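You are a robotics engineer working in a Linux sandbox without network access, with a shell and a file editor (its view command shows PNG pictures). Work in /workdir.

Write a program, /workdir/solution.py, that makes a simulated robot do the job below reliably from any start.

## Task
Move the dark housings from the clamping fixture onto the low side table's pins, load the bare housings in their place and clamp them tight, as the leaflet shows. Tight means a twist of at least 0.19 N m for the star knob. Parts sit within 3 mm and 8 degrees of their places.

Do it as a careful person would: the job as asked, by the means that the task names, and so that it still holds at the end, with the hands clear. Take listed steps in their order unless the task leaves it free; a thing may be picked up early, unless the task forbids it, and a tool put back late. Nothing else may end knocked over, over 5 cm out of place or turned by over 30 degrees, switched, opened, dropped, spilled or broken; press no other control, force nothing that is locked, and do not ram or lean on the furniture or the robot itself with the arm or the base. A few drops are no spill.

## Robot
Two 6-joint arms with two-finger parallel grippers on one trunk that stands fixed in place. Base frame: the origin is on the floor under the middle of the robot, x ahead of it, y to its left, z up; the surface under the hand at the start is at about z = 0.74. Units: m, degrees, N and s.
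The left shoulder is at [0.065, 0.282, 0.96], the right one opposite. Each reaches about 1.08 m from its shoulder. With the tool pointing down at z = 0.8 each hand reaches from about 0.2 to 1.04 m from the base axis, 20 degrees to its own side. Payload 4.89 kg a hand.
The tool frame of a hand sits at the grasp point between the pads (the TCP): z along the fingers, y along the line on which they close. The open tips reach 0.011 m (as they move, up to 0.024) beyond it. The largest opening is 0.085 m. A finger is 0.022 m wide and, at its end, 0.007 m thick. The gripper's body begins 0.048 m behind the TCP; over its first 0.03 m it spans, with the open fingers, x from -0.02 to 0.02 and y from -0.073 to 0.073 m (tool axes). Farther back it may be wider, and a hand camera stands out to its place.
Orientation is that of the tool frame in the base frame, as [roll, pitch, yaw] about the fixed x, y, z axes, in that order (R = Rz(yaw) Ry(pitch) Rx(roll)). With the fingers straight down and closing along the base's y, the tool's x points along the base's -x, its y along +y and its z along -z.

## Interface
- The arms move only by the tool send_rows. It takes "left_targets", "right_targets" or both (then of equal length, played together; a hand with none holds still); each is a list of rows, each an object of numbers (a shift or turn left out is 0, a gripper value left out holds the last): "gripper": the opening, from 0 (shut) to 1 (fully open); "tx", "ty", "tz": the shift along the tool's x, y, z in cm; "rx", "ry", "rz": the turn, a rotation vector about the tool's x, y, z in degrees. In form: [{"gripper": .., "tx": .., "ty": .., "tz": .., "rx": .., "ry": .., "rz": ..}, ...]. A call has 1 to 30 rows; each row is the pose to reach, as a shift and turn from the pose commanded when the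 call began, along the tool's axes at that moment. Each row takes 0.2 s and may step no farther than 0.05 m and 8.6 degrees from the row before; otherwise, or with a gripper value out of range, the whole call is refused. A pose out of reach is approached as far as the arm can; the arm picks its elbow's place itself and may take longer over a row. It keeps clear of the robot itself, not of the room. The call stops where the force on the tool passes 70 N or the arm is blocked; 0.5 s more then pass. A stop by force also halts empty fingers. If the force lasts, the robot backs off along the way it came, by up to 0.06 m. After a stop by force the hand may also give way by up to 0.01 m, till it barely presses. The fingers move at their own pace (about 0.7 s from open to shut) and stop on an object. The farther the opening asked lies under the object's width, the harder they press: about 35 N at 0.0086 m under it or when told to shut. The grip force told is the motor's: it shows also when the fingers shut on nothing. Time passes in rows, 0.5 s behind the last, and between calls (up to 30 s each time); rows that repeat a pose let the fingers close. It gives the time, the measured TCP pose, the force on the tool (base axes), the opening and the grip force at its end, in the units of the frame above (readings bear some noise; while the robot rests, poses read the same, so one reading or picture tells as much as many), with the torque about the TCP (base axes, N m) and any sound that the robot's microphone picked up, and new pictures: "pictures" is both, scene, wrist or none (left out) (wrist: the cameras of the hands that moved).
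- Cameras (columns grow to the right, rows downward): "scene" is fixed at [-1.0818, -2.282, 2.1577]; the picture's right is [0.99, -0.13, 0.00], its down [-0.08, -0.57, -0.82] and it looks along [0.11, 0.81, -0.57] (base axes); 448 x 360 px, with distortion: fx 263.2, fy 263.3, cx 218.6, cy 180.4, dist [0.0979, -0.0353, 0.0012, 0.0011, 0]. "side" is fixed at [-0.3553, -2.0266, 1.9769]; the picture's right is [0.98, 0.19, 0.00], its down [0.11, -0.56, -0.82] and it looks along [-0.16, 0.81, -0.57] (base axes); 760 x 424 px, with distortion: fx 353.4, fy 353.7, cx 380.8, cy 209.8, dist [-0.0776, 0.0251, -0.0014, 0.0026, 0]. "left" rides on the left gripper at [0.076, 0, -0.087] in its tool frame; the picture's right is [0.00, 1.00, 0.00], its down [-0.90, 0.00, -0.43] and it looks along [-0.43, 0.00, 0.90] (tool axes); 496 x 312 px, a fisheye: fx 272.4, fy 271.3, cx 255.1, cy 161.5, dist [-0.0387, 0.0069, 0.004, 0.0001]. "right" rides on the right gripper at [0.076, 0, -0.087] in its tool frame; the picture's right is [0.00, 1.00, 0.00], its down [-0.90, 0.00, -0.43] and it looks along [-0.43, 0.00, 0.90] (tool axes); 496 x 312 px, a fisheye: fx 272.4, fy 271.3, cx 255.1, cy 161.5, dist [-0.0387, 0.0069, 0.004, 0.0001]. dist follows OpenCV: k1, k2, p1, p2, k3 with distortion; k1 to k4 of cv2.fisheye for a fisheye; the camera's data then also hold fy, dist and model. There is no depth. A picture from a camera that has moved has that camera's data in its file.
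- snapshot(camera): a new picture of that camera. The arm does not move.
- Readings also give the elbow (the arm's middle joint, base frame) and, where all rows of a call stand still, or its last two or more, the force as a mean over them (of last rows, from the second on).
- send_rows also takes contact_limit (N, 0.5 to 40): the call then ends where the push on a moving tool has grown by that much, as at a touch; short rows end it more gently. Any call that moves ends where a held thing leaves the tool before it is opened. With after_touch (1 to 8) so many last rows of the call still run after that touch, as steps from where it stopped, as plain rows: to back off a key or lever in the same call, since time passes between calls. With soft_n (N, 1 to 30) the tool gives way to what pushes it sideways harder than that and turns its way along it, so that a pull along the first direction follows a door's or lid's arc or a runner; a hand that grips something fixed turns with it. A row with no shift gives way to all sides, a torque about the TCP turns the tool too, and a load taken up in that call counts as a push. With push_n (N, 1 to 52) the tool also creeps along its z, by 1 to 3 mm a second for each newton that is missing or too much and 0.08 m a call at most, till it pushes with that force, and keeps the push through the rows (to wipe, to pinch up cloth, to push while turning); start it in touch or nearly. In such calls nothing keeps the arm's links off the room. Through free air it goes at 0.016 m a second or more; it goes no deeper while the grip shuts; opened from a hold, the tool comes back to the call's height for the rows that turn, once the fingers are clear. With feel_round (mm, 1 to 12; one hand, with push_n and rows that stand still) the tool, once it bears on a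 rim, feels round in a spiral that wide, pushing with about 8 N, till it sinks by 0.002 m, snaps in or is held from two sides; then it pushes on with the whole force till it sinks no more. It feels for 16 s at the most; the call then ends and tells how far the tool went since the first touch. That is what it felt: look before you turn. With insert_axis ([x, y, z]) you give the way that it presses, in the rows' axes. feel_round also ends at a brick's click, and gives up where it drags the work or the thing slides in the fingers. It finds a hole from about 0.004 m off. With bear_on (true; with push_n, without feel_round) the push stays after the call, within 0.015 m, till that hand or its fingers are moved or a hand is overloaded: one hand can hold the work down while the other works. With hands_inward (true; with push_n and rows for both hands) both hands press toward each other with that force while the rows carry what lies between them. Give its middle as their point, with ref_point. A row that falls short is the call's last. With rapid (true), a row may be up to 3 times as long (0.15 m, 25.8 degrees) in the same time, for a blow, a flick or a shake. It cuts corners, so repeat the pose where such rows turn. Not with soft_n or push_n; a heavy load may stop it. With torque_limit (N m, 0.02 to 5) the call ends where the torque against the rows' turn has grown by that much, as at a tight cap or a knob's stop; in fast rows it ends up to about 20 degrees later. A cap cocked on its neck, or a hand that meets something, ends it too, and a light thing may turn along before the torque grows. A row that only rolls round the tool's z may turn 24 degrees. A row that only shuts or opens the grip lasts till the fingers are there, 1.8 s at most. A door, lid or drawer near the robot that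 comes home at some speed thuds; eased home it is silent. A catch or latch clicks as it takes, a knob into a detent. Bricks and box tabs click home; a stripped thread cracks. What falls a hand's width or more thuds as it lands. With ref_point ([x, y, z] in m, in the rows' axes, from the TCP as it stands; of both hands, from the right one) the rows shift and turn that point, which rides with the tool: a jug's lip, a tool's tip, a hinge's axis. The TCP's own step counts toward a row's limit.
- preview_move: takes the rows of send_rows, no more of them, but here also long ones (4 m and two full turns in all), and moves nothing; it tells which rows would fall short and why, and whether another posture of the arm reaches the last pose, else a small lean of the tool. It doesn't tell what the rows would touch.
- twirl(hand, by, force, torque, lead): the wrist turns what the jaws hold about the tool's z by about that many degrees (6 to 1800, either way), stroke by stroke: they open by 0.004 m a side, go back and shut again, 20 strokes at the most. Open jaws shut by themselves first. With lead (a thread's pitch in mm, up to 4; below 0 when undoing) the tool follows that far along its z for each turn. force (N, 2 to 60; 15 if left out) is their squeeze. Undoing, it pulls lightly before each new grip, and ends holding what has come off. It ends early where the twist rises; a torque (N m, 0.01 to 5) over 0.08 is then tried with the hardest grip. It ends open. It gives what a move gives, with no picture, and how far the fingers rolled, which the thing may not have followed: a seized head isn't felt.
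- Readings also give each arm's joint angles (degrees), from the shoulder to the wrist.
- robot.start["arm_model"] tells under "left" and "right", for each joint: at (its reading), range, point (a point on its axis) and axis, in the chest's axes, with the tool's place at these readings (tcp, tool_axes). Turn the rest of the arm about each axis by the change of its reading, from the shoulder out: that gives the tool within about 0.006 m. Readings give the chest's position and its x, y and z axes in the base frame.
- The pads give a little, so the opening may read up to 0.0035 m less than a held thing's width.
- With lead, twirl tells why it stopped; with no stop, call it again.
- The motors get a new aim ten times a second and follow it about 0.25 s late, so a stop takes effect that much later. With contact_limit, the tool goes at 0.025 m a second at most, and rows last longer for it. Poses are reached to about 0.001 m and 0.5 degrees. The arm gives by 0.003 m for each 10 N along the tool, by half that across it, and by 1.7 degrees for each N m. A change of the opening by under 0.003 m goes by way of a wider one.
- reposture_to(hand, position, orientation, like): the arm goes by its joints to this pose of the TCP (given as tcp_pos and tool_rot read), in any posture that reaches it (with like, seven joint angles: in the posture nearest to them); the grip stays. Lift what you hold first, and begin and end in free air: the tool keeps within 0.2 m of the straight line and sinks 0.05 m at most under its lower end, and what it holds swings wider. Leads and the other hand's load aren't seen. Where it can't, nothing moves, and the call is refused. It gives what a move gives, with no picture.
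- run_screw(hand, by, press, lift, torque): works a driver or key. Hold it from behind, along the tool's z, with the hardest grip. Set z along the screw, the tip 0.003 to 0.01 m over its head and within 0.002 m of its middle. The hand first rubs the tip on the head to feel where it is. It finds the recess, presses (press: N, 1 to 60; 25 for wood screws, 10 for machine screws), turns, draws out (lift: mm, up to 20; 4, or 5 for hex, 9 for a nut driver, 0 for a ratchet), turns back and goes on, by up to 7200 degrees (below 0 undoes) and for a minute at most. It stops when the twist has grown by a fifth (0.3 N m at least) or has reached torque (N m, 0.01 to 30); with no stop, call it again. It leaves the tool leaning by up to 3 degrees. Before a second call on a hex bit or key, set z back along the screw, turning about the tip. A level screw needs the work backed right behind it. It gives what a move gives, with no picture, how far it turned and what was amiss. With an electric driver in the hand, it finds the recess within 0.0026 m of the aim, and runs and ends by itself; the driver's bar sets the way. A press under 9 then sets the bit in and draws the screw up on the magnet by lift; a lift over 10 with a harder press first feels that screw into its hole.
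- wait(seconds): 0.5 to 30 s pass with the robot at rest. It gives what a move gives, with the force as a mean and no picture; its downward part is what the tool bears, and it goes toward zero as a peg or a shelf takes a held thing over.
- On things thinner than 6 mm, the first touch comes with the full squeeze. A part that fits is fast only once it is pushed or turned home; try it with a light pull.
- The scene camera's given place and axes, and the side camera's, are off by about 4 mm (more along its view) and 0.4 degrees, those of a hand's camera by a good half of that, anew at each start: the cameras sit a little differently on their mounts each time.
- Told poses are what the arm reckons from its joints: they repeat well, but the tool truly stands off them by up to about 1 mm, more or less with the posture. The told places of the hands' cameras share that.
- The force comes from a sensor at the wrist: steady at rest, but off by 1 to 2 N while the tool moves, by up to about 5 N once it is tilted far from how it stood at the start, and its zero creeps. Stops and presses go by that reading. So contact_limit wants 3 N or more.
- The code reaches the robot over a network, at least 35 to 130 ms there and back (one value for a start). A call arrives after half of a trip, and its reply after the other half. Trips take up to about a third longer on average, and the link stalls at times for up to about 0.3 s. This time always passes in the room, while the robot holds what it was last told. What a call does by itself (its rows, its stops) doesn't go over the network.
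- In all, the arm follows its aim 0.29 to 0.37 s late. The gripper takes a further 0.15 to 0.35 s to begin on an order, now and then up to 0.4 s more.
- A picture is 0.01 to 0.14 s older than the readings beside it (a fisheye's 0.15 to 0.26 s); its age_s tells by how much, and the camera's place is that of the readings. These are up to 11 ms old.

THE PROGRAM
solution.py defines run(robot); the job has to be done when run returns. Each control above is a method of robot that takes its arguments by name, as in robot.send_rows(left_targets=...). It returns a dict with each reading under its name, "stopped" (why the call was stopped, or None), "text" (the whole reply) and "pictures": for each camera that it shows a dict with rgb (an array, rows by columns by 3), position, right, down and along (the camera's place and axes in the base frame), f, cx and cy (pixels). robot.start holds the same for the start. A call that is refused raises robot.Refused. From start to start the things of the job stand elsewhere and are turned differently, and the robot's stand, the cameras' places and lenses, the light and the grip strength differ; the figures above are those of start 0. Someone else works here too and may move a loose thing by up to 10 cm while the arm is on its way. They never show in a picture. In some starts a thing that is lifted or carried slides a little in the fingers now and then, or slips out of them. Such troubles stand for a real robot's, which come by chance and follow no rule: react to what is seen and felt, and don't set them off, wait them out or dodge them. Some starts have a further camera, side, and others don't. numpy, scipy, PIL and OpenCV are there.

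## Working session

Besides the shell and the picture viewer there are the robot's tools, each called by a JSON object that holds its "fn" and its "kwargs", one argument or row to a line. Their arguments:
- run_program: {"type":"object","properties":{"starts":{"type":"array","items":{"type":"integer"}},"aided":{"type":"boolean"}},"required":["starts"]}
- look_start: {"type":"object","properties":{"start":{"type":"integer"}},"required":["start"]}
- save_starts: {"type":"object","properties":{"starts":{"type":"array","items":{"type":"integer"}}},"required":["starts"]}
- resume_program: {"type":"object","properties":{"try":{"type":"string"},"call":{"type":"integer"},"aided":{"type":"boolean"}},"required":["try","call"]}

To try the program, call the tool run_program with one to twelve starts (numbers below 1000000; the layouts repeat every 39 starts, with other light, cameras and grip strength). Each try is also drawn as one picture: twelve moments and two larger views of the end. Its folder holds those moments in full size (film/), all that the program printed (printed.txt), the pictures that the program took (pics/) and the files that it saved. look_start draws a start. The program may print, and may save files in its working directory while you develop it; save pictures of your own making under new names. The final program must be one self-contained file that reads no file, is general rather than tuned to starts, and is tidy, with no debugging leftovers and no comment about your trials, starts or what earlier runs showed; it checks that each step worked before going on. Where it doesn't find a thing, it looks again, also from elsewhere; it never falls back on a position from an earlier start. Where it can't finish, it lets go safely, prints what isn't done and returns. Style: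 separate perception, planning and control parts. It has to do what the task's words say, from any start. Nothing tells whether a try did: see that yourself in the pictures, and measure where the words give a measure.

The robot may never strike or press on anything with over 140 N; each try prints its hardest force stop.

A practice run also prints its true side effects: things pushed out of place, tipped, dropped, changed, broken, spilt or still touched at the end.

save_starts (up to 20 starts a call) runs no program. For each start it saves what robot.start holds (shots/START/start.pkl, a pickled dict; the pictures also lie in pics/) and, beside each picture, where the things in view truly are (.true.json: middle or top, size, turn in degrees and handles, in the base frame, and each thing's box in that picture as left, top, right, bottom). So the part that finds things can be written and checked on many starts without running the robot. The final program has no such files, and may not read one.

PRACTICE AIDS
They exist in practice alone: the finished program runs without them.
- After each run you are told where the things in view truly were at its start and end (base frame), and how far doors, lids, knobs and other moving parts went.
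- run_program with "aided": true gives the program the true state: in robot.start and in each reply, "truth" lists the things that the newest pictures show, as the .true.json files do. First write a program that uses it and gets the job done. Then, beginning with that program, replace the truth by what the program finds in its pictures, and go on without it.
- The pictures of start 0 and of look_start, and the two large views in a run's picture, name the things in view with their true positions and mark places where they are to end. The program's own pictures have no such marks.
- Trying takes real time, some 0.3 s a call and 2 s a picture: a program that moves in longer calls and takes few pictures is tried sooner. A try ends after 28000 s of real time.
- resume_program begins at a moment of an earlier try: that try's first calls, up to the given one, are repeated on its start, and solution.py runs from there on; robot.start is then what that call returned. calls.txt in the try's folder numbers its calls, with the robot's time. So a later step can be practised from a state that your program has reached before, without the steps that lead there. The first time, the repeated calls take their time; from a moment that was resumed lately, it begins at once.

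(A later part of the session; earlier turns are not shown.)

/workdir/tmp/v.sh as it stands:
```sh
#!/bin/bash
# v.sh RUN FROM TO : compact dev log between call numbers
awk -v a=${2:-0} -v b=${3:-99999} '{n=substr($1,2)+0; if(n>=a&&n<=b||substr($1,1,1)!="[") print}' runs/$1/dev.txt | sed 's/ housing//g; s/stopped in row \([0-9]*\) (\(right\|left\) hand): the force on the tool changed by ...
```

```bash
cd /workdir; cat src/34_scene.py src/40_kinematics.py src/42_grips.py
```

```text
# ---------------------------------------------------------------------------------------------
# Perception: finding the things
# ---------------------------------------------------------------------------------------------

class Overhead:
    """Maps, level by level, of the colours that a set of views sees over the table."""

    CELL, LEVEL, BORDER = 5 * MM, 6 * MM, 56

    def __init__(self, views):
        self.views = views
        self.places = np.stack(np.meshgrid(np.arange(0.15, 1.2, self.CELL), np.arange(-0.9, 0.55, self.CELL),
                                           indexing="ij"), axis=-1)
        self.seen, self.maps = {}, {}

    def likeness(self, colour, level):
        """How much each place of a level looks like a colour, with a border all round."""
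        if level not in self.seen:
            points = np.dstack([self.places, np.full(self.places.shape[:2], TABLE_Z + level * self.LEVEL)])
            self.seen[level] = np.array([view.colours_at(view.project(points)) for view in self.views])
        if (colour, level) not in self.maps:
            seen = self.seen[level]
            shown = seen != MASKED
            likeness = ((LIKENESS[colour][seen] * shown).sum(axis=0) + 0.15) / (shown.sum(axis=0) + 0.5)
            likeness = likeness.astype(np.float32)
            if colour == YELLOW:
                likeness = cv2.dilate(likeness, np.ones((2, 2)))
            self.maps[colour, level] = np.pad(likeness, self.BORDER, constant_values=0.3)
        return self.maps[colour, level]

    def table_outline(self):
        """The corners of the green table top."""
        green = self.likeness(GREEN, 0)[self.BORDER:-self.BORDER, self.BORDER:-self.BORDER] > 0.6
        places = self.places[cv2.erode(green.astype(np.uint8), np.ones((5, 5))) > 0]
        return places[ConvexHull(places).vertices]

    def guesses(self, shape, rests):
        """Things of a shape, in any of its resting ways, where the colours suggest them; the likeliest first."""
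        rows, columns = self.places.shape[:2]
        best, which = np.zeros((rows, columns), np.float32), np.zeros((rows, columns), int)
        for index, rest in enumerate(rests):
            points = carry(rest, shape.patches[:, :3] - 2 * MM * shape.patches[:, 3:6]) - (0.0, 0.0, TABLE_Z)
            weights = shape.patches[:, 7] * np.clip(0.4 + shape.patches[:, 3:6] @ rest[2, :3], 0.0, 1.0)
            cells = np.rint(points / (self.CELL, self.CELL, self.LEVEL)).astype(int) + (self.BORDER, self.BORDER, 0)
            score = np.zeros_like(best)
            for (i, j, level), colour, weight in zip(cells, shape.patches[:, 6].astype(int), weights / weights.sum()):
                if weight > 0:
                    cv2.scaleAdd(self.likeness(colour, level)[i:i + rows, j:j + columns], weight, score, score)
            which[score > best] = index
            best = np.maximum(best, score)
        peaks = (best == cv2.dilate(best, np.ones((11, 11)))) & (best > 0.45)
        for i, j in sorted(np.argwhere(peaks), key=lambda cell: -best[tuple(cell)]):
            yield Thing(shape, shift(*self.places[i, j]) @ rests[which[i, j]])


def standing(shape, yaw_step, heights=(0,)):
    """Upright poses of a shape, with its middle over the origin, at heights (mm) over the table."""
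    return [shift(z=TABLE_Z + height * MM) @ turn("z", yaw) @ shift(*-shape.middle[:2])
            for height in heights for yaw in np.arange(0, 360 / shape.symmetry, yaw_step)]


def lying(shape, height, roll, yaws):
    """Poses of a shape on its side, with its middle at a height (mm) and the given way of it facing down."""
    return [shift(z=TABLE_Z + height * MM) @ turn("z", yaw) @ turn("y", 90) @ turn("z", -roll) @ shift(*-shape.middle)
            for yaw in yaws]


def resting_ways(shape, usual):
    """Sets of poses in which a shape may rest: the usual ones, or else the others."""
    halves = np.arange(0, 360, 15).reshape(2, -1)
    if shape in STATIONS:
        return [standing(shape, 5)] if usual else []
    if usual:
        return [standing(shape, 15, (0, 13, 26, 66)) if shape in HOUSINGS else standing(shape, 10)]
    if shape in HOUSINGS:
        tilts = [(0, 0, 0, 16 * np.cos(way), 16 * np.sin(way), 0) for way in np.radians(np.arange(0, 360, 60))]
        leaning = [nudged(rest, np.radians(tilt), rest[:3, 3] + 42 * MM * UP)
                   for rest in standing(shape, 20, (8,)) for tilt in tilts]
        return [leaning] + [lying(shape, 27, roll, yaws) for roll in (61, -61, 121, -121) for yaws in halves]
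    raised = [standing(shape, 10, heights) for heights in ((14, 26), (63, 75), (110, 120, 132), (145, 153))]
    return raised + [lying(shape, 18, 0, yaws) for yaws in halves if shape is KNOB]


def usual_play(shape):
    """How far the pose of a thing that was just found may be off."""
    if shape in STATIONS:
        return play((8, 8, 0.05), (0.02, 0.02, 3))
    return play((4, 4, 4), (9, 9, 10)) if shape in HOUSINGS else play((4, 4, 2), (2, 2, 8))


def raised_to(thing, height):
    """A thing's pose, raised as far as it takes for no part of it to lie under a height."""
    return shift(z=max(height - lowest(thing.pose, thing.shape.skin), 0.0)) @ thing.pose


def ground(thing):
    """Put a thing that all but rests on the table exactly there."""
    if lean_of(thing.pose) < 4 and abs(thing.pose[2, 3] - TABLE_Z) < 4 * MM:
        level = turn("z", np.degrees(np.arctan2(thing.pose[1, 0], thing.pose[0, 0])))
        thing.pose = shift(*(thing.pivot - carry(level, thing.shape.pivot[None])[0])[:2], TABLE_Z) @ level
    else:
        thing.pose = raised_to(thing, TABLE_Z)


class Scene:
    """The things on the table, as far as the pictures have shown them."""

    FAINT_FIT, FAIR_FIT, GOOD_FIT = 0.11, 0.16, 0.28

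    def __init__(self):
        self.things = []
        self.table = None

    def all(self, shape):
        return [thing for thing in self.things if thing.shape is shape]

    def others(self, thing):
        return [other for other in self.things if other is not thing]

    def lacks(self, shape):
        return EXPECTED[shape] - len(self.all(shape))

    def missing(self):
        return [shape for shape in EXPECTED if self.lacks(shape)]

    def margin_on_table(self, place):
        """How far a place lies inside the table's edge."""
        return depth_in(self.table, place)

    def fit(self, thing, views):
        """How well views bear a thing out, from 0 to 1."""
        return likeness(thing, best_views(thing, views, self.things), self.things)

    def settle(self, thing, views, spread=None):
        """Fit a thing of roughly known pose to views; returns how well it fits."""
        spread = usual_play(thing.shape) if spread is None else spread
        views, others = best_views(thing, views, self.things), self.others(thing)
        reaches = (9, 6, 4, 3, 2) if thing.shape is LEAFLET else (4, 3, 2, 2)

        def snapped(pose):
            rival = Thing(thing.shape, pose)
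            fit_edges({rival: spread}, views, others, reaches)
            rival.pose = raised_to(rival, TABLE_Z - 2.5 * MM)
            return likeness(rival, views, others), rival.pose

        starts = thing.pose, search_colours(thing, views, others, spread)
        fit, thing.pose = max(map(snapped, starts), key=itemgetter(0))
        if thing.shape in HOUSINGS:
            reversed_fit, reversed_pose = snapped(thing.pose @ HOUSING_REVERSED)
            if reversed_fit > 1.1 * fit:
                fit, thing.pose = reversed_fit, reversed_pose
        return fit

    def survey(self, views, calibrate=False):
        """Drop the things that the views contradict and look for all that are missing."""
        cameras = list(dict.fromkeys(view.camera for view in views)) if calibrate else []
        for thing in [thing for thing in self._shown(views, self.things) if not self._fixed(thing)]:
            if not self._borne_out(thing, views):
                self.things.remove(thing)
        for least in (self.FAIR_FIT, self.GOOD_FIT):
            known = list(self.things)
            for kinds in (STATIONS, PARTS):
                overhead = Overhead(views)
                if self.table is None:
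                    self.table = overhead.table_outline()
                for usual in (True, False):
                    self._look_for(kinds, usual, overhead, least)
                free = [thing for thing in self._shown(views, self.things) if calibrate or thing not in known]
                if free:
                    plays = {thing: usual_play(thing.shape) for thing in free}
                    fit_edges(plays, views, self.things, (5, 4, 3, 2, 2), cameras)
            self.things = [thing for thing in self.things if thing in known or self.fit(thing, views) > self.GOOD_FIT]
            if not self.missing():
                break
        for thing in self.things:
            ground(thing)

    def _fixed(self, thing):
        """Whether a thing isn't to be doubted: a bench's fitting, or a seated part that another may cover."""
        covers = [other for other in self.things if np.linalg.norm((other.middle - thing.middle)[:2]) < 0.1
                  and other.middle[2] > thing.middle[2] + 10 * MM and other.shape in PARTS]
        return thing.shape in (FIXTURE, SIDE_TABLE) or thing.seated and bool(covers or self.missing())

    def _borne_out(self, thing, views):
        """Whether views show a thing at its pose or close by; a seated part gets the benefit of a doubt."""
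        before, fit = thing.pose, self.fit(thing, views)
        if fit > self.GOOD_FIT or self.settle(thing, views) > self.GOOD_FIT:
            return True
        thing.pose = before
        return thing.seated and fit > self.FAINT_FIT

    def _shown(self, views, things):
        """Those of some things that the views show well from close by."""
        def close(thing):
            return [view for view in views if np.linalg.norm(view.pose[:3, 3] - thing.middle) < 0.56]

        return [thing for thing in things if exposure(thing, close(thing), self.things) > 0.25]

    def _look_for(self, kinds, usual, overhead, least):
        def possible(guess):
            return self._can_rest(guess) and exposure(guess, overhead.views, self.things) > 0.2

        guesses = [guess for shape in kinds if self.lacks(shape) for rests in resting_ways(shape, usual)
                   for guess in itertools.islice(filter(possible, overhead.guesses(shape, rests)), self.lacks(shape) + 2)]
        fits = {guess: self.settle(guess, overhead.views) for guess in guesses}
        for guess in sorted(guesses, key=fits.get, reverse=True):
            if fits[guess] > least and self.lacks(guess.shape) and possible(guess):
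                self.things.append(guess)

    def _can_rest(self, guess):
        """Whether a guess lies over the table, on it or on one of the things, and inside none of them."""
        skin = carry(guess.pose, guess.shape.skin[::3])
        core = 0.75 * skin + 0.25 * guess.middle
        return (self.margin_on_table(guess.middle) > (-0.1 if guess.shape in STATIONS else 0.0)
                and min([skin[:, 2].min() - TABLE_Z] + [thing.distance(skin).min() for thing in self.things]) < 10 * MM
                and all(np.mean(thing.distance(core) < -2 * MM) < 0.1 for thing in self.things))
# ---------------------------------------------------------------------------------------------
# Planning: reach and clearance
# ---------------------------------------------------------------------------------------------

DOWN = turn("y", 180)       # the tool with its fingers straight down, its camera toward -x
LINK_RADIUS = 55 * MM


def angle_about(axis, start, end):
    """The signed angles about an axis that lead from some vectors to others."""
    return np.arctan2(np.cross(start, end) @ axis, np.sum(start * end, axis=-1) - (start @ axis) * (end @ axis))


class Kinematics:
    """Joint angles of an arm with three parallel joints, in the posture family it starts in."""

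    def __init__(self, reading, hand):
        model = reading["arm_model"][hand]
        chest = frame(reading["chest position"], np.transpose(reading["chest axes"]))
        self.real = np.any(model["axis"], axis=1)
        self.home = np.radians(model["at"])[self.real]
        self.limits = np.radians(model["range"])[self.real]
        self.axes = unit(np.array(model["axis"])[self.real] @ chest[:3, :3].T)
        self.points = carry(chest, np.array(model["point"])[self.real])
        self.tool = chest @ frame(model["tcp"], Rotation.from_matrix(np.transpose(model["tool_axes"])).as_matrix())
        self.wrist = self.points[5] + self.axes[5] * ((self.points[4] - self.points[5]) @ self.axes[5])

    def forward(self, joints):
        """The tool poses for rows of joint angles, and points along the links from the elbow on."""
        chain, corners = np.eye(4), []
        for joint, angles in enumerate((joints - self.home).T):
            chain = chain @ self._turned(joint, angles)
            corners.append(carry(chain, self.points[joint][None])[:, 0])
        elbow, forearm, wrist, flange = corners[2:]
        links = [elbow + (forearm - elbow) * share for share in np.linspace(0, 1, 7)]
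        middle = carry(chain, self.wrist[None])[:, 0]
        links += [(forearm + wrist) / 2, wrist, (wrist + middle) / 2, middle, (middle + flange) / 2, flange]
        return chain @ self.tool, np.stack(links, axis=1)

    def solve(self, poses):
        """Joint angles for a stack of tool poses, and their slack: 0 at the arm's limits, from 1 on at ease."""
        base, shoulder, elbow, forearm = self.points[:4]
        upright, level, _, _, yaw_axis, roll_axis = self.axes
        change = poses @ inverse(self.tool)
        out, out_home = carry(change, self.wrist[None])[:, 0] - base, self.wrist - base

        def slant(vector):
            return np.arccos(np.clip(out_home @ level / np.hypot(vector[..., 0], vector[..., 1]), -1, 1))

        side = np.sign(angle_about(upright, out_home, level))
        pan = angle_about(upright, out_home, out) + side * (slant(out) - slant(out_home))
        change = self._turned(0, -pan) @ change
        pointing = change[:, :3, :3] @ roll_axis
        yaw = np.arcsin(np.clip(pointing @ level, -1, 1)) - np.arcsin(roll_axis @ level)
        yaw *= np.sign(np.cross(yaw_axis, roll_axis) @ level)
        yawed = self._turned(4, yaw)[:, :3, :3]
        pitch = angle_about(level, yawed @ roll_axis, pointing)
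        pitched = self._turned(1, pitch)[:, :3, :3]
        roll = angle_about(roll_axis, level, np.swapaxes(pitched @ yawed, 1, 2) @ change[:, :3, :3] @ level)

        def flat(vector):
            return vector - np.multiply.outer(vector @ level, level)

        upper, lower = flat(elbow - shoulder), flat(forearm - elbow)
        span = flat(carry(change, self.wrist[None])[:, 0] + pitched @ (forearm - self.wrist) - shoulder)
        cosine = np.sum(span ** 2, axis=1) - upper @ upper - lower @ lower
        cosine /= 2 * np.linalg.norm(upper) * np.linalg.norm(lower)
        bend_home = angle_about(level, upper, lower)
        bend = np.sign(bend_home) * np.arccos(np.clip(cosine, -1, 1)) - bend_home
        lift = angle_about(level, upper + self._turned(1, bend)[:, :3, :3] @ lower, span)
        senses = np.r_[1, np.sign(self.axes[1:4] @ level), 1, 1]
        joints = self.home + np.c_[pan, lift, bend, pitch - lift - bend, yaw, roll] * senses
        joints[:, 5] = (joints[:, 5] + np.pi) % (2 * np.pi) - np.pi
        slacks = [np.minimum(joints - self.limits[:, 0], self.limits[:, 1] - joints).min(axis=1) / 0.12,
                  (np.linalg.norm((out + base)[:, :2], axis=1) - 0.24) / 0.05,
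                  (cosine + 0.94) / 0.05, (0.985 - cosine) / 0.04, (0.86 - np.abs(pointing @ level)) / 0.06]
        return joints, np.min(slacks, axis=0)

    def _turned(self, joint, angles):
        return nudged(np.eye(4), np.outer(angles, np.r_[0, 0, 0, self.axes[joint]]), self.points[joint])


def gaps(points, things, radius=0.0, limit=NEAR):
    """For each row of points (balls, with a radius), the room left to the things, up to a limit."""
    room = np.full(points.shape[:-1], limit + radius)
    for thing in things:
        close = np.sum((points - thing.middle) ** 2, axis=-1) < (thing.shape.radius + limit + radius) ** 2
        if close.any():
            room[close] = np.minimum(room[close], thing.distance(points[close], limit + radius))
    return room.min(axis=-1) - radius


def link_gaps(kinematics, joints, things):
    """The room left between the arm's links and the things or the table."""
    links = kinematics.forward(joints)[1]
    return np.minimum(gaps(links, things, LINK_RADIUS), links[..., 2].min(axis=1) - LINK_RADIUS - TABLE_Z)


def line(start, end, count):
    """Poses from one to another in even steps, both included."""
    return start @ motion(np.linspace(0, 1, count)[:, None] * step_of(inverse(start) @ end))
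# ---------------------------------------------------------------------------------------------
# Planning: ways to hold the parts
# ---------------------------------------------------------------------------------------------

FULL_OPENING = 85 * MM
WIDE, NARROW = 22 * MM, 11 * MM     # by how much the fingers open beyond a part
HOVER = 100 * MM                    # how far behind its grip a hand stops to look
APPROACH = np.array([shift(z=-back * HOVER) for back in (0, 0.12, 0.25, 0.4, 0.55, 0.75, 1)])


@dataclass(eq=False)
class Grip:
    """A way to hold a shape."""
    pose: np.ndarray        # of the tool, in the shape's frame
    width: float            # between the pads when they hold it
    spare: float            # how much wider they open on the way to it
    cost: float
    steady: bool            # good enough to seat the part, not only to carry it

    def points(self, spare=0.0):
        return gripper_points(round(self.width + spare, 3))


def grip_pair(contact, yaw, tilt, back, width, cost, steady):
    """One grip with a wide and one with a narrow opening; the TCP stays `back` behind the contact."""
    pose = frame(np.multiply(contact, MM)) @ turn("z", yaw) @ turn("y", tilt) @ DOWN @ shift(z=-back * MM)
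    return [Grip(pose, width * MM, spare, cost + abs(tilt) / 15 + extra, steady)
            for spare, extra in ((min(WIDE, FULL_OPENING - width * MM), 0.0), (NARROW, 1.5))]


def housing_grips():
    """Grips on the body or the cap, steady where both pads meet the body's round part."""
    holds = [(53, 0, 0.0), (53, 8, 0.7), (42, 0, 0.5), (42, 8, 1.0), (74, 0, 2.5), (74, 11, 3.5)]
    for yaw, tilt, (height, back, cost) in itertools.product(range(0, 360, 15), range(-105, 106, 15), holds):
        if (height < 50 and abs(tilt) < 45) or (height > 70 and abs(tilt) > 30):
            continue
        across = HOUSING_BODY @ turn("z", yaw)[:2, 1]
        middle = HOUSING_BODY[[across.argmin(), across.argmax()]].mean(axis=0)
        askew = min(yaw % 180, -yaw % 180)
        width = np.ptp(across) + 2 * (height > 70)
        yield from grip_pair((*middle, height), yaw, tilt, back, width, cost + askew / 30, askew <= 45)


def knob_grips():
    """Grips on two points of the star, and slanting ones between the points for a knob on its side."""
    for yaw, tilt, higher in itertools.product(range(30, 390, 60), range(-30, 31, 15), (0, 4)):
        yield from grip_pair((0, 0, 11), yaw, tilt, 15 + higher + abs(tilt) / 6, 35, higher / 4, tilt == 0)
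    for yaw, tilt in itertools.product(range(0, 360, 60), (-45, 45)):
        yield from grip_pair((0, 0, 11), yaw, tilt, 20, 39, 1.0, False)


@cache
def grips_of(shape):
    if shape is SPIDER:
        return [grip for yaw in range(0, 360, 90) for grip in grip_pair((0, 0, 5), yaw, 0, 18.5, 50, 0, True)]
    if shape is KNOB:
        return list(knob_grips())
    return [grip for grip in housing_grips()
            if shape.distance(carry(grip.pose, palm_points(grip)), NEAR).min() > 2 * MM]


def palm_points(grip):
    """The gripper's points without those of its pads and their roots, which come close to what it holds."""
    points = grip.points(grip.spare)
    return points[(points[:, 2] < -47 * MM) | (np.abs(points[:, 1]) > (grip.width + grip.spare) / 2 + 3 * MM)]
```

```bash
cd /workdir; cat src/44_planner.py src/50_control.py
```

```text
# ---------------------------------------------------------------------------------------------
# Planning: picks, drops and routes
# ---------------------------------------------------------------------------------------------

PARKED = {"right": shift(0.45, -0.57, 1.15) @ DOWN, "left": shift(0.45, 0.57, 1.15) @ DOWN}
LEAST_ROOM, AMPLE_ROOM = 2.5 * MM, 12 * MM
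RELAY_COST = 7.0            # of setting a part down on the way and gripping it anew
LIFTS = np.array([shift(z=height * MM) for height in (0, 12, 25, 40, 60, 80)])


@dataclass
class Drop:
    """Where a held part is to go: onto a station's seat, or else onto a free spot of the table."""
    pose: np.ndarray
    cost: float = 0.0
    station: Thing = None


@dataclass
class Hold:
    """A hand's grip on a thing."""
    hand: str
    thing: Thing
    grip: Grip

    @property
    def tool(self):
        return self.thing.pose @ self.grip.pose

    @property
    def points(self):
        """Points all over the gripper and the thing, in the tool frame."""
        return np.vstack([self.grip.points(), carry(inverse(self.grip.pose), self.thing.shape.skin[::2])])


def tool_lean(tools):
    return 180.0 - lean_of(tools)


def parked_arm(hand, kinematics):
    """The room that a parked hand and the root of its arm take up."""
    shape = Shape("parked arm", spacing=100)
    shape.prism(disc(0, 0, 110), -350, 30, "", PARKED[hand])
    shape.prism(disc(*kinematics.points[0, :2] / MM, 215), 800, 1450, "")
    return Thing(shape, np.eye(4))


class Planner:
    """Chooses hands, grips, places and paths that leave room to everything in the scene."""

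    def __init__(self, scene, start):
        self.scene = scene
        self.arms = {hand: Kinematics(start, hand) for hand in HANDS}
        self.parked = {hand: parked_arm(hand, self.arms[hand]) for hand in HANDS}
        self.failures = []      # tool poses at which something went wrong

    @property
    def floor(self):
        """The height over which a hand may travel, above any loose part and any unseen station."""
        return TABLE_Z + (0.125 if all(self.scene.all(shape) for shape in STATIONS) else 0.29)

    def room(self, hand, tools, points, without=None, least_slack=0.3):
        """The least room that points riding on the tool, and the arm, leave along some poses."""
        joints, slack = self.arms[hand].solve(tools)
        if slack.min() < least_slack or np.abs(np.diff(joints, axis=0)).max(initial=0.0) > 1.0:
            return -np.inf
        things = self.scene.others(without) + [self.parked[other] for other in HANDS if other != hand]
        return min(gaps(carry(tools, points), things).min(), link_gaps(self.arms[hand], joints, things).min())

    def best_hold(self, things, seats):
        """The hold that most cheaply brings one of some things to a seat, or else out into the open."""
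        best, limit = None, np.inf
        for thing in things:
            drops = seats + ([] if self.in_the_open(thing) else self.spots(thing))
            for bound, hold in self.holds(thing):
                if bound + (0.0 if hold.grip.steady else RELAY_COST) >= limit:
                    continue
                cost = bound + self.cramp(hold, hold.tool, hold.grip.spare)
                drop = cost < limit and self.best_drop(hold, drops, limit - cost)
                if drop and self.way_out(hold) is not None:
                    best, limit = hold, cost + drop.cost
        return best

    def best_grip(self, thing):
        """The cheapest steady hold on a thing that stays where it is."""
        costs = [(bound + self.cramp(hold, hold.tool, hold.grip.spare), hold)
                 for bound, hold in self.holds(thing) if hold.grip.steady]
        cost, hold = min(costs, key=lambda entry: entry[0], default=(np.inf, None))
        return hold if cost < np.inf else None

    def holds(self, thing):
        """The holds on a thing that are in reach, each after a lower bound of its cost, in that order."""
        grips = grips_of(thing.shape)
        tools = thing.pose @ np.array([grip.pose for grip in grips])
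        lever = np.linalg.norm((tools[:, :3, 3] - thing.middle)[:, :2], axis=1)
        bounds = [grip.cost for grip in grips] + tool_lean(tools) / 45 + lever / (20 * MM) + self._blame(tools)
        found = [(bounds[index] + 0.5 * (hand == "left"), Hold(hand, thing, grips[index])) for hand in HANDS
                 for index in np.flatnonzero((self.arms[hand].solve(tools)[1] > 1) & (tool_lean(tools) < 52))]
        return sorted(found, key=lambda entry: entry[0])

    def cramp(self, hold, tool, spare, least_slack=1.0):
        """The cost of the lack of room for a hold at a tool pose and for the open hand's way there."""
        shut, opened = hold.grip.points(), hold.grip.points(spare)
        if min(lowest(tool, shut), lowest(tool, opened)) < TABLE_Z + 1.2 * MM:
            return np.inf
        room = self.room(hold.hand, tool[None], shut, hold.thing, least_slack)
        if room > LEAST_ROOM:
            room = min(room, self.room(hold.hand, tool @ APPROACH, opened, hold.thing, least_slack))
        return max(AMPLE_ROOM - room, 0.0) / (3 * MM) if room > LEAST_ROOM else np.inf

    def way_out(self, hold):
        """Tool poses that lift a gripped thing clear: straight up, or first aside from under an edge."""
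        asides = [(0.0, 0.0)] + [(far * np.cos(way), far * np.sin(way)) for far in (12 * MM, 25 * MM, 40 * MM)
                                 for way in np.radians(np.arange(0, 360, 45))]
        skin, others = carry(hold.thing.pose, hold.thing.shape.skin), self.scene.others(hold.thing)
        least = [min(gaps(skin, [other]), 3 * MM) - 1.5 * MM for other in others]
        for aside in asides:
            way = np.array([(0.0, 0.0, 0.0), (0.0, 0.0, 3 * MM), (*aside, 3 * MM), (*aside, 85 * MM)])
            moves = np.vstack([np.linspace(start, end, 2 + int(np.linalg.norm(end - start) / (4 * MM)))
                               for start, end in zip(way, way[1:])])
            if (all(gaps(skin + moves[:, None], [other]).min() > room for other, room in zip(others, least))
                    and self.room(hold.hand, frame(moves[::3]) @ hold.tool, hold.grip.points(), hold.thing) > MM):
                return frame(way) @ hold.tool
        return None

    def best_drop(self, hold, drops, limit=np.inf):
        """The cheapest of some drops for a held thing, if one costs less than a limit."""
        drops = [drop for drop in drops if drop.cost < limit and (hold.grip.steady or not drop.station)]
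        if not drops:
            return None
        tools = np.array([drop.pose for drop in drops]) @ hold.grip.pose
        lean, seat = tool_lean(tools), np.array([bool(drop.station) for drop in drops])
        bounds = [drop.cost for drop in drops] + lean / np.where(seat, 20, 45) + self._blame(tools)
        joints, slack = self.arms[hold.hand].solve(tools)
        over_table = np.minimum(lowest(tools, hold.grip.points()) - TABLE_Z + MM,
                                link_gaps(self.arms[hold.hand], joints, []))
        bounds[(slack < 1) | (over_table < LEAST_ROOM) | (lean > np.where(seat, 34, 95))] = np.inf
        best = None
        for index in np.argsort(bounds)[:30]:
            if bounds[index] >= limit:
                break
            cost = bounds[index] + self.cramp(hold, tools[index], NARROW)
            if cost < limit and self._lands(hold, drops[index]) and self._leads_on(hold.thing, drops[index]):
                best, limit = replace(drops[index], cost=cost), cost
        return best

    def spots(self, thing):
        """Drops on free spots of the table near a thing: upright, or else as it lies now."""
        places = np.array(list(itertools.product(np.arange(0.38, 0.87, 0.03), np.arange(-0.78, 0.28, 0.03))))
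        places = places[self._openness(places, thing) > 8 * MM]
        if not len(places):
            return []
        costs = RELAY_COST + 3.0 * np.linalg.norm(places - thing.middle[:2], axis=1)
        costs += np.maximum(40 * MM - self._openness(places, thing), 0.0) / (12 * MM)
        rests = {0.0: np.eye(4)}
        if lean_of(thing.pose) > 60:
            rests[RELAY_COST] = frame(rotation=thing.pose[:3, :3])
        drops = []
        for extra, rest in rests.items():
            rest = rest @ shift(*-thing.shape.middle)
            rest = shift(z=TABLE_Z - lowest(rest, thing.shape.skin)) @ rest
            turned = [turn("z", yaw) @ rest for yaw in range(0, 360, 30)]
            drops += [Drop(shift(*places[index]) @ pose, costs[index] + extra)
                      for index in np.argsort(costs)[:75:3] for pose in turned]
        return drops

    def in_the_open(self, thing):
        return lean_of(thing.pose) < 5 and self._openness(thing.middle[None, :2], thing)[0] > 0

    def viewpoints(self, place, count=3):
        """A hand, and tool poses from which its camera looks at a place of the table from different sides."""
        aimed = shift(z=-0.28) @ shift(x=0.1)
        tools = np.array([shift(*place, TABLE_Z + 0.05) @ turn("z", yaw) @ turn("y", lean) @ DOWN @ aimed
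                          for yaw in range(0, 360, 45) for lean in (0, 15)])
        points = gripper_points(FULL_OPENING)
        free = {hand: [tool for tool in tools if self.room(hand, tool[None], points, least_slack=1.0) > AMPLE_ROOM
                       and lowest(tool, points) > self.floor] for hand in HANDS}
        hand = max(HANDS, key=lambda side: len(free[side]))
        chosen = free[hand][:1]
        while len(chosen) < min(count, len(free[hand])):
            chosen.append(max(free[hand], key=lambda tool: apart(np.array(chosen), tool)[0].min()))
        return hand, chosen

    def route(self, hand, start, goal, points):
        """Legs of tool poses that lead up from a start, over everything, and down to a goal."""
        arm = self.arms[hand]
        wanted = min(AMPLE_ROOM, *(self.room(hand, end[None], points) - 2 * MM for end in (start, goal)))

        def raised(pose, rise, pull):
            inward = unit((arm.points[0] - pose[:3, 3]) * (1, 1, 0)) * pull
            return frame(inward + UP * max(self.floor + rise - lowest(pose, points), 0.0)) @ pose

        for rise, pull in itertools.product((0.01, 0.05, 0.1, 0.16, 0.22), (0.0, 0.05, 0.12, -0.05)):
            ends = np.array([raised(start, rise, pull), raised(goal, rise, pull)])
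            first, last = arm.solve(ends)[0]
            over = arm.forward(np.linspace(first, last, 3 + int(np.abs(last - first).max() / 0.04)))[0]
            legs = [line(start, ends[0], 12), over, line(ends[1], goal, 12)]
            if (lowest(over, points).min() > self.floor
                    and all(self.room(hand, leg, points) >= wanted > -np.inf for leg in legs)):
                return legs
        return None

    def _lands(self, hold, drop):
        """Whether the shut hand and its thing come straight down to a drop without touching another part."""
        beside = [thing for thing in self.scene.others(hold.thing) if thing is not drop.station
                  and carry(thing.pose, thing.shape.skin)[:, 2].max() > drop.pose[2, 3] + 12 * MM]
        return (gaps(carry(LIFTS @ drop.pose, hold.thing.shape.skin), beside).min() > LEAST_ROOM
                and self.room(hold.hand, LIFTS @ drop.pose @ hold.grip.pose, hold.grip.points(), hold.thing,
                              least_slack=1.0) > LEAST_ROOM)

    def _leads_on(self, thing, drop):
        """Whether a thing is upright at a drop, or lies there so that it can easily be stood up."""
        return lean_of(drop.pose) < 60 or any(
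            self.cramp(replace(hold, thing=thing), hold.tool, hold.grip.spare) < 1.0
            for _, hold in self.holds(Thing(thing.shape, drop.pose)) if tool_lean(hold.grip.pose) < 50)

    def _blame(self, tools):
        """An extra cost for tool poses like those at which something went wrong."""
        costs = np.zeros(len(tools))
        for failure in self.failures:
            distance, angle = apart(failure, tools)
            costs += 1.5 * ((distance < 25 * MM) & (angle < 20))
        return costs

    def _openness(self, places, thing):
        """How much more than the least room places on the table leave a thing, within the right arm's reach."""
        reach = np.linalg.norm(places - self.arms["right"].points[0, :2], axis=1)
        outlines = [cv2.convexHull(carry(other.pose, other.shape.skin)[:, :2].astype(np.float32))
                    for other in self.scene.others(thing)]
        rooms = [min([self.scene.margin_on_table(place)] + [-depth_in(outline, place) for outline in outlines])
                 for place in places]
        return np.min([np.subtract(rooms, max(thing.shape.radius + 13 * MM, 75 * MM)), reach - 0.35, 0.83 - reach],
                      axis=0)
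# ---------------------------------------------------------------------------------------------
# Control: one arm
# ---------------------------------------------------------------------------------------------

class Trouble(Exception):
    """A step didn't go as planned."""


def eased(length):
    """Marks from 0 to a length, at most 1 apart, and closer together toward both ends."""
    for count in itertools.count(1):
        speeds = np.minimum(np.minimum(np.arange(count), np.arange(count)[::-1]) + 1, 3) / 3
        if speeds.sum() >= length:
            return np.cumsum(speeds) * length / speeds.sum()


class Arm:
    """Moves one hand and keeps its latest readings."""

    ROW_TURN = np.radians(7.0)
    CALL_LENGTH = 14            # in full rows

    def __init__(self, robot, hand):
        self.robot, self.hand, self.reading = robot, hand, robot.start
        self.camera = Camera()
        self.opening = self.width       # as last ordered

    @property
    def pose(self):
        return tool_pose(self.reading, self.hand)

    @property
    def width(self):
        return self.reading[f"{self.hand}_gripper_width"]

    def follow(self, path, pace=40 * MM, guard=None):
        """Go through tool poses at a pace (m a row). With a guard (N), stop at a touch and tell so."""
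        path = np.array([self.pose, *path])
        steps = step_of(inverse(path[:-1]) @ path[1:])
        lengths = 1e-6 + np.maximum(np.linalg.norm(steps[:, :3], axis=1) / pace,
                                    np.linalg.norm(steps[:, 3:], axis=1) / self.ROW_TURN)
        starts = np.cumsum(lengths) - lengths
        calls = int(np.ceil(lengths.sum() / self.CALL_LENGTH))
        for call in range(calls):
            marks = call * lengths.sum() / calls + eased(lengths.sum() / calls)
            index = np.searchsorted(starts, marks) - 1
            poses = path[index] @ motion(steps[index] * ((marks - starts[index]) / lengths[index])[:, None])
            stopped = self._send(step_of(inverse(self.pose) @ poses), **({"contact_limit": guard} if guard else {}))
            if stopped and guard and "changed by as much as was asked" in stopped:
                return True
            distance, angle = apart(self.pose, poses[-1])
            if stopped or distance > 8 * MM or angle > 4:
                raise Trouble(f"the {self.hand} hand didn't get through: {stopped or 'it fell short'}")
        return False

    def set_opening(self, opening):
        opening = min(opening, FULL_OPENING)
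        if abs(opening - self.opening) > 3 * MM:
            self.opening = opening
            self._call("send_rows", **{f"{self.hand}_targets": [{"gripper": float(opening / FULL_OPENING)}]})

    def look(self):
        self._send(np.zeros((1, 6)), pictures="wrist")
        return View(self.camera, self.reading, self.hand)

    def wait(self, seconds):
        self._call("wait", seconds=seconds)

    def screw(self, degrees, torque):
        """Turn what lies between the fingers down a thread; tells how far it went and whether it stopped."""
        stopped = self._call("twirl", hand=self.hand, by=degrees, force=15, torque=torque, lead=THREAD_LEAD / MM)
        self.opening = self.width
        return abs(self.reading.get("fingers rolled", 0.0)) / 360 * THREAD_LEAD, bool(stopped)

    def twist(self, degrees, torque):
        """Turn the tool slowly about its z; tells whether the twist rose to a torque on the way."""
        steps = np.outer(np.linspace(0, np.radians(degrees), 16)[1:], (0, 0, 0, 0, 0, 1))
        return "torque grew" in (self._send(steps, torque_limit=torque) or "")

    def _send(self, steps, **options):
        rows = [dict(zip(("tx", "ty", "tz", "rx", "ry", "rz"), map(float, (*step[:3] * 100, *np.degrees(step[3:])))))
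                for step in steps]
        return self._call("send_rows", **{f"{self.hand}_targets": rows}, **options)

    def _call(self, control, **arguments):
        try:
            self.reading = getattr(self.robot, control)(**arguments)
        except self.robot.Refused as refusal:
            raise Trouble(f"the robot refused: {refusal}") from refusal
        return self.reading["stopped"]
```

```bash
cd /workdir; cat src/52_worker.py src/60_job.py
```

```text
# ---------------------------------------------------------------------------------------------
# Control: looking, picking, placing and tightening
# ---------------------------------------------------------------------------------------------

# Where the cameras first look at the table from: x, y, turn about the upright, lean.
SURVEY = {"right": [(0.50, -0.62, 0, 10), (0.72, -0.62, -90, 10), (0.58, -0.28, -90, 10), (0.44, -0.30, 0, 15),
                    (0.55, -0.05, 0, 10), (0.76, -0.15, 90, 0), (0.78, -0.45, 90, 15)],
          "left": [(0.55, 0.22, 0, 10), (0.76, 0.05, 0, 0), (0.78, 0.15, -90, 10)]}
SURVEY_Z = 1.08
SEARCH = list(itertools.product((0.5, 0.8), (-0.65, -0.25, 0.15)))
CLOSE = shift(z=-55 * MM)       # from a grip to the last look before it


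class Worker:
    """Carries out the steps of the job with both arms, and checks each by sight and touch."""

    def __init__(self, robot):
        self.scene = Scene()
        self.planner = Planner(self.scene, robot.start)
        self.arms = {hand: Arm(robot, hand) for hand in HANDS}
        self.first_views = [View(self.arms[hand].camera, robot.start, hand) for hand in HANDS]
        self.hold = None        # on the thing that is being carried
        self.meant = None       # its grip as it was planned
        self.focus = None       # the place on the table where the work goes on

    def travel(self, hand, goal):
        """Take a hand over everything to a pose, once the other one is out of the way."""
        for other in HANDS:
            if other != hand:
                self.park(other)
        self._move(hand, goal)

    def park(self, hand):
        if apart(self.arms[hand].pose, PARKED[hand])[0] > 10 * MM:
            self._move(hand, PARKED[hand])

    def survey(self):
        """Look at the whole table, and then closer at each part of it while something is missing."""
        views = list(self.first_views)
        for hand, stations in SURVEY.items():
            views += self._views(hand, [shift(x, y, SURVEY_Z) @ turn("z", yaw) @ turn("y", lean) @ DOWN
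                                        for x, y, yaw, lean in stations])
        self.scene.survey(views, calibrate=bool(self.first_views))
        self.first_views = []
        for place in SEARCH:
            if self.scene.missing():
                self.look_around(place)

    def look_around(self, place):
        views = self._views(*self.planner.viewpoints(place))
        if views:
            self.scene.survey(views)

    def pick(self, hold):
        """Grip a thing and lift it clear."""
        arm = self.arms[hold.hand]
        with self._backing_out(hold):
            self._reach(hold)
            way = self.planner.way_out(hold)
            if way is None:
                raise Trouble(f"the {hold.thing.shape.name} has no way out")
            self._grip(hold)
            if arm.follow(way[1:], pace=5 * MM, guard=15):
                arm.follow(way[2::-1], pace=5 * MM, guard=8)
                raise Trouble(f"the {hold.thing.shape.name} is caught")
        self.scene.things.remove(hold.thing)
        self.hold, self.meant = hold, hold.grip

    def place(self, seats):
        """Set the carried thing onto one of some seats or, failing that, onto a free spot."""
        hold, arm = self.hold, self.arms[self.hold.hand]
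        self._measure_grip(arm.look())
        drop = self._choose(seats if hold.grip.steady else []) or self._choose(self.planner.spots(hold.thing))
        if drop is None:
            raise Trouble(f"there is no place for the {hold.thing.shape.name}")
        self.focus = drop.pose[:2, 3]
        self.travel(hold.hand, shift(z=60 * MM) @ drop.pose @ hold.grip.pose)
        if drop.station:
            self._seat(drop)
        else:
            self._set_down(drop)
        hold.thing.seated = False
        self._let_go()
        self._confirm(hold.thing, [arm.look()], 8 * MM)
        hold.thing.seated = bool(drop.station)

    def tighten(self, hold):
        """Screw the knob down and prove its twist."""
        arm, knob = self.arms[hold.hand], hold.thing
        with self._backing_out(hold):
            self._reach(hold)
            for _ in range(3):
                travel, stopped = arm.screw(900, TWIST)
                knob.pose = shift(z=-travel) @ frame(knob.pose[:3, 3], (arm.pose @ inverse(hold.grip.pose))[:3, :3])
                if stopped:
                    break
            self._grip(hold)
            if not arm.twist(15, TWIST):
                raise Trouble("the star knob still gives way")
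        self._back_out(hold)

    def recover(self):
        """After a trouble, free the hands and see anew how things stand."""
        if self.hold:
            self.arms[self.hold.hand].wait(0.5)
            if self._still_held():
                self.place([])
        self.arms["right"].wait(2.5)
        if self.focus is not None:
            self.look_around(self.focus)
        if self.scene.missing():
            self.survey()

    def withdraw(self):
        """Put down what is still carried, right where it is if need be, and take the hands away."""
        if self.hold:
            with suppress(Trouble):
                self.place([])
        if self.hold:
            arm = self.arms[self.hold.hand]
            with suppress(Trouble):
                arm.follow([shift(z=TABLE_Z - 5 * MM - lowest(arm.pose, self.hold.points)) @ arm.pose], 5 * MM, 5)
            self._let_go()
        for hand in HANDS:
            with suppress(Trouble):
                self.park(hand)

    def _move(self, hand, goal):
        arm = self.arms[hand]
        carried = self.hold and self.hold.hand == hand
        points = self.hold.points if carried else gripper_points(round(arm.opening, 3))
        legs = self.planner.route(hand, arm.pose, goal, points)
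        if legs is None:
            self.planner.failures.append(goal)
            arm.follow([shift(z=30 * MM) @ arm.pose], guard=8)
            raise Trouble(f"the {hand} hand has no free way")
        for leg in legs:
            if np.max(apart(arm.pose, leg) / np.array([[2 * MM], [1.0]])) > 1:
                arm.follow(leg[1:])

    def _views(self, hand, tools):
        """Pictures from those of some tool poses that the hand gets to."""
        views = []
        for tool in tools:
            with suppress(Trouble):
                self.travel(hand, tool)
                self.arms[hand].set_opening(FULL_OPENING)
                views.append(self.arms[hand].look())
        return views

    def _reach(self, hold):
        """Bring the open fingers around a thing, looking twice on the way that it stays put."""
        arm, thing = self.arms[hold.hand], hold.thing
        self.focus = thing.middle[:2]
        arm.set_opening(hold.grip.width + hold.grip.spare)
        self.travel(hold.hand, hold.tool @ APPROACH[-1])
        views = [arm.look()]
        self._confirm(thing, views, 8 * MM)
        if arm.follow([hold.tool @ CLOSE], 5 * MM, guard=6):
            raise Trouble(f"something is in the way of the {thing.shape.name}")
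        views.append(arm.look())
        self._confirm(thing, views, 3 * MM)
        if self.planner.cramp(hold, hold.tool, hold.grip.spare, least_slack=0.3) == np.inf:
            raise Trouble(f"there is no room to grip the {thing.shape.name}")
        arm.follow([hold.tool @ CLOSE])
        if arm.follow([hold.tool], 5 * MM, guard=6) and apart(arm.pose, hold.tool)[0] > 3 * MM:
            raise Trouble(f"the fingers met something beside the {thing.shape.name}")

    def _confirm(self, thing, views, tolerance):
        """Refine a thing's pose; the newest view must show it about where it was thought to be."""
        before = replace(thing)
        self.scene.settle(thing, views, play((3, 3, 1.5), (2, 2, 4)))
        fit = self.scene.fit(thing, views[-1:])
        ground(thing)
        moved = np.linalg.norm(thing.middle - before.middle) > tolerance or apart(thing.pose, before.pose)[1] > 30
        if moved or fit < Scene.FAIR_FIT:
            raise Trouble(f"the {thing.shape.name} isn't where it was expected")

    def _grip(self, hold):
        arm = self.arms[hold.hand]
        arm.set_opening(0.0)
        expected, hold.grip = hold.grip.width, replace(hold.grip, width=max(hold.grip.width, arm.width))
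        if abs(arm.width - expected) > 6 * MM:
            raise Trouble(f"the fingers shut to {arm.width / MM:.0f} mm on the {hold.thing.shape.name}")

    @contextmanager
    def _backing_out(self, hold):
        """On a trouble within, remember where it was and take the hand back."""
        try:
            yield
        except Trouble:
            self.planner.failures.append(hold.tool)
            self._back_out(hold)
            raise

    def _back_out(self, hold):
        """Open the fingers a little and draw the hand back along them."""
        arm = self.arms[hold.hand]
        arm.set_opening(max(arm.opening, hold.grip.width + NARROW))
        if apart(arm.pose, hold.tool)[0] < 0.9 * HOVER:
            arm.follow([arm.pose @ shift(z=apart(arm.pose, hold.tool)[0] - HOVER)], 15 * MM)

    def _let_go(self):
        """Loosen the grip and slide the pads down from under any rim before the fingers open."""
        hold, self.hold = self.hold, None
        arm = self.arms[hold.hand]
        hold.thing.pose = arm.pose @ inverse(hold.grip.pose)
        ground(hold.thing)
        self.scene.things.append(hold.thing)
        if hold.thing.shape in HOUSINGS:
            sink = np.clip(lowest(arm.pose, hold.grip.points()) - TABLE_Z - 2 * MM, 0.0, 5 * MM)
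            arm.set_opening(arm.width + 1.5 * MM)
            with suppress(Trouble):
                arm.follow([shift(z=-sink) @ arm.pose], 2.5 * MM, guard=15)
        self._back_out(hold)

    def _still_held(self):
        """Whether the carried thing is still between the fingers; if not, it counts as missing."""
        arm = self.arms[self.hold.hand]
        if arm.width < 10 * MM:
            self.focus, self.hold = arm.pose[:2, 3], None
        return self.hold is not None

    def _measure_grip(self, view):
        """See how the carried thing sits in the fingers; a grip that can't be made out isn't steady."""
        hold = self.hold
        if not self._still_held():
            raise Trouble(f"the {hold.thing.shape.name} has slipped out")
        hold.thing.pose = view.tool @ inverse(self.meant.pose)
        if refit(hold.thing, [view], [], play((4, 0.7, 6), (0.8, 7, 5), view.tool[:3, :3])) > 0.3:
            hold.grip = replace(self.meant, pose=inverse(hold.thing.pose) @ view.tool)
        else:
            hold.grip = replace(self.meant, steady=False)

    def _choose(self, drops):
        """The best of some drops for the grip as it was measured, or else as it was planned."""
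        return (self.planner.best_drop(self.hold, drops)
                or self.planner.best_drop(replace(self.hold, grip=self.meant), drops))

    def _seat(self, drop):
        """Line the carried thing up over a seat by sight, and lower it till touch tells that it is home."""
        hold, arm = self.hold, self.arms[self.hold.hand]
        seat, views = inverse(drop.station.pose) @ drop.pose, []
        lead_in = LEAD_IN[hold.thing.shape]
        above = shift(z=lead_in + 7 * MM)
        for aside in ((0, 0), (0, 0), (1, 0), (-1, 0), (0, 1), (0, -1)):
            for _ in range(4):
                views.append(arm.look())
                goal = shift(*np.multiply(aside, 1.5 * MM)) @ self._aim(drop.station, seat, views[-3:])
                distance, angle = apart(arm.pose, above @ goal)
                if distance < 1.5 * MM and angle < 1.5:
                    break
                arm.follow([above @ goal], 5 * MM, guard=8)
            arm.follow([above @ goal])
            if self._press_home(goal, lead_in):
                return
            arm.follow([above @ goal], 10 * MM)
        self.planner.failures.append(goal)
        raise Trouble(f"the {hold.thing.shape.name} doesn't go onto its seat")

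    def _aim(self, station, seat, views):
        """The tool pose that seats the carried thing, as the same camera sees it and the station."""
        hold = self.hold
        self._measure_grip(views[-1])
        refit(station, views, self.scene.things + [hold.thing], play((2.5, 2.5, 0.05), (0.02, 0.02, 0.6)))
        goal = station.pose @ seat @ hold.grip.pose
        if not hold.grip.steady or self.planner.room(hold.hand, goal[None], hold.grip.points(NARROW)) < -MM:
            raise Trouble(f"the {hold.thing.shape.name} has slid too far in the fingers")
        return goal

    def _press_home(self, goal, lead_in):
        """Go down to a seat, on from wherever its pins lead the hand; tells whether it got there."""
        arm, target = self.arms[self.hold.hand], goal
        for guard in (8, 12, 16):
            arm.follow([shift(z=-5 * MM) @ target], 2.5 * MM, guard)
            left = arm.pose[2, 3] - goal[2, 3]
            if not 3.5 * MM < left < lead_in - 2.5 * MM:
                break
            target = shift(z=-left) @ arm.pose
        return left <= 3.5 * MM

    def _set_down(self, drop):
        """Lower the carried thing onto the table."""
        hold, arm = self.hold, self.arms[self.hold.hand]
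        self._measure_grip(arm.look())
        goal = drop.pose @ hold.grip.pose
        if not arm.follow([shift(z=25 * MM) @ goal], 5 * MM, guard=6):
            arm.follow([shift(z=-8 * MM) @ goal], 2.5 * MM, guard=5)
        if arm.pose[2, 3] - goal[2, 3] > 8 * MM:
            self.planner.failures.append(goal)
            raise Trouble(f"the {hold.thing.shape.name} met something on its way down")
# ---------------------------------------------------------------------------------------------
# The job
# ---------------------------------------------------------------------------------------------

@dataclass
class Step:
    """Parts of one shape go onto the seats of a station."""
    words: str
    shape: Shape
    station: Shape
    seats: list


STEPS = [Step("move the dark housings onto the side table's pins", DARK_HOUSING, SIDE_TABLE, SIDE_TABLE.seats),
         Step("load the bare housings onto the fixture's pins", BARE_HOUSING, FIXTURE, FIXTURE.seats),
         Step("put the spider onto the post", SPIDER, FIXTURE, [shift(z=SPIDER_SEAT)]),
         Step("put the star knob onto the stud", KNOB, FIXTURE, [shift(z=KNOB_SEAT)])]
PATIENCE = 14       # moves in a row that bring the job no further


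class Job:
    """Does the first step that the scene shows as undone, again and again, till none is left."""

    def __init__(self, robot):
        self.worker = Worker(robot)
        self.scene, self.planner = self.worker.scene, self.worker.planner
        self.tight = False

    def do(self):
        self.worker.survey()
        troubled, most_seated, idle = False, 0, 0
        while self.undone() and idle < PATIENCE:
            try:
                if troubled or self.scene.missing():
                    self.worker.recover()
                troubled = False
                self.advance()
            except Trouble as trouble:
                print(f"Trouble: {trouble}.")
                troubled = True
            seated = sum(len(self.seated(step)) for step in STEPS)
            most_seated, idle = (seated, 0) if seated > most_seated else (most_seated, idle + 1)
        self.worker.withdraw()

    def undone(self):
        """The words for all that is left to do."""
        left = [step.words for step in STEPS if len(self.seated(step)) < len(step.seats)]
        return left + ["tighten the star knob"] * (not self.tight)

    def seated(self, step):
        """Which part sits on which of a step's seats."""
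        slack = KNOB_TRAVEL if step.shape is KNOB else 0.0
        found = {}
        for station, part in itertools.product(self.scene.all(step.station), self.scene.all(step.shape)):
            for index, seat in enumerate(step.seats):
                seats = station.pose @ seat @ turns_of(step.shape)
                offset = part.pose[:3, 3] - seats[0, :3, 3]
                offset[2] -= np.clip(offset[2], -slack, 0.0)
                error = max(np.linalg.norm(offset) / (4.5 * MM), apart(part.pose, seats)[1].min() / 7)
                if error < (1.7 if part.seated else 1.0):
                    found[index] = part
        return found

    def advance(self):
        for step in STEPS:
            seated = self.seated(step)
            if len(seated) < len(step.seats):
                self.tight = False
                self.load(step, seated)
                return
        self.clamp()

    def clamp(self):
        """Tighten the knob, which has to get far enough down to bear on the spider."""
        knob, fixture = self.scene.all(KNOB)[0], self.scene.all(FIXTURE)[0]
        hold = self.planner.best_grip(knob)
        if hold is None:
            raise Trouble("the star knob is out of reach")
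        self.worker.tighten(hold)
        if knob.pose[2, 3] - fixture.pose[2, 3] > KNOB_SEAT - KNOB_TRAVEL / 2:
            raise Trouble("the star knob binds before it bears on the spider")
        self.tight = True

    def load(self, step, seated):
        """Bring one more part to its seat, or else make room for that."""
        loose = [part for part in self.scene.all(step.shape) if part not in seated.values()]
        seats = [Drop(pose, station=station) for station in self.scene.all(step.station)
                 for index, seat in enumerate(step.seats) if index not in seated
                 for pose in station.pose @ seat @ turns_of(step.shape)]
        if not loose or not seats:
            raise Trouble(f"no {step.station.name if loose else step.shape.name} is in sight")
        hold = self.planner.best_hold(loose, seats)
        if hold is None:
            hold, seats = self.clearing(loose, seats), []
        self.worker.pick(hold)
        self.worker.place(seats)
        if len(self.seated(step)) == len(step.seats) > 1:
            self.worker.look_around(self.scene.all(step.station)[0].middle[:2])

    def clearing(self, loose, seats):
        """A hold on the nearest part that may be in the way of some others; with none, one is sought anew."""
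        done = [part for step in STEPS for part in self.seated(step).values()]
        blocked = np.array([part.middle for part in loose] + [seat.pose[:3, 3] for seat in seats])
        gap = {part: np.linalg.norm(blocked - part.middle, axis=1).min() for part in self.scene.things
               if part.shape in PARTS and part not in done + loose}
        for part in sorted(gap, key=gap.get):
            hold = gap[part] < 0.2 and self.planner.best_hold([part], [])
            if hold:
                return hold
        self.worker.focus = loose[0].middle[:2]
        self.scene.things.remove(loose[0])
        raise Trouble(f"no grip on the {loose[0].shape.name} is free")


def run(robot):
    job = Job(robot)
    job.do()
    if job.undone():
        print("Not done: " + "; ".join(job.undone()) + ".")
    else:
        print(f"Done: all parts are seated, and the star knob has borne a twist of {TWIST} N m.")
```

```bash
cd /workdir; bash tmp/v.sh 021_start4043 284 312; grep -c "HANG" runs/021_*/dev.txt
```

```text
[286 613s] grip yaw0.1 tilt0.2 at[-0.9 -0.7 23.5] sp22 w 50.0 edge 0.64 ERR [0.9 0.4 0.1] dyaw -0.3 lean 0.5/0
[289 619s] SEAT [ 0.6749 -0.2994 0.85 ] station [ 0.6749 -0.2994]
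[290 620s] grip yaw0.1 tilt0.1 at[-0.1 -0. 23.4] sp22 w 50.0 edge 0.52 ERR [-0.3 -0.4 0.2] dyaw -0.3 lean 0.3/0
[292 623s] grip yaw-0.0 tilt0.2 at[-0.1 0.1 23.5] sp22 w 50.0 edge 0.54 ERR [ 0.1 -0.3 0.2] dyaw 0.3 lean 0.1/0
[294 627s] stop stopped in row 11 (right hand): the held thing left the tool; the comm [0.6748, -0.2995, 0.8965] F [-2.6, -0.7, 1.3] T [0.06, -0.04, 0.0]
[294 627s] !! _seat the right hand didn't get through: stopped in row 11 (right hand): the held thing left the tool; the commanded pose is now the measured one
[294 627s] RECOVER
[298 634s] stop stopped in row 4 (right hand): the force on the tool passed its limit [0.6743, -0.2995, 0.9] F [5.2, -1.2, -7.1] T [0.15, 0.04, -0.02]
[298 634s] !! _move the right hand didn't get through: stopped in row 4 (right hand): the force on the tool passed its limit at 70 N (the readings are from after the stop); th
[299 635s] stop stopped in row 5 (right hand): the held thing left the tool; the comma [0.698, -0.3151, 0.9369] F [0.1, -0.6, 0.9] T [0.09, -0.01, 0.0]
[299 635s] !! _move the right hand didn't get through: stopped in row 5 (right hand): the held thing left the tool; the commanded pose is now the measured one
[304 647s] LOOKED [ 0.67 -0.3 ] missing []
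[304 647s] PICK right spider (0.6846 -0.2919 0.8804) yaw 0.5 lean 1.8 yaw90.0 tilt0.0 at[-0. -0. 23.5] sp22
[309 660s] !! _confirm the spider isn't where it was expected
[309 660s] confirm spider (0.6752 -0.3047 0.8779) yaw 0.2 lean 3.1 fit 0.32 ERR [ 0.2 -4.7 17.9] dyaw 0.2 lean 3.1/0
[309 660s] RECOVER
runs/021_start4043/dev.txt:0
runs/021_start4044/dev.txt:0
runs/021_start4045/dev.txt:0
runs/021_start4046/dev.txt:0
runs/021_start4047/dev.txt:0
runs/021_start4048/dev.txt:0
runs/021_start4049/dev.txt:0
runs/021_start4050/dev.txt:0
runs/021_start4051/dev.txt:0
runs/021_start4052/dev.txt:0
runs/021_start4053/dev.txt:0
runs/021_start4054/dev.txt:0
```

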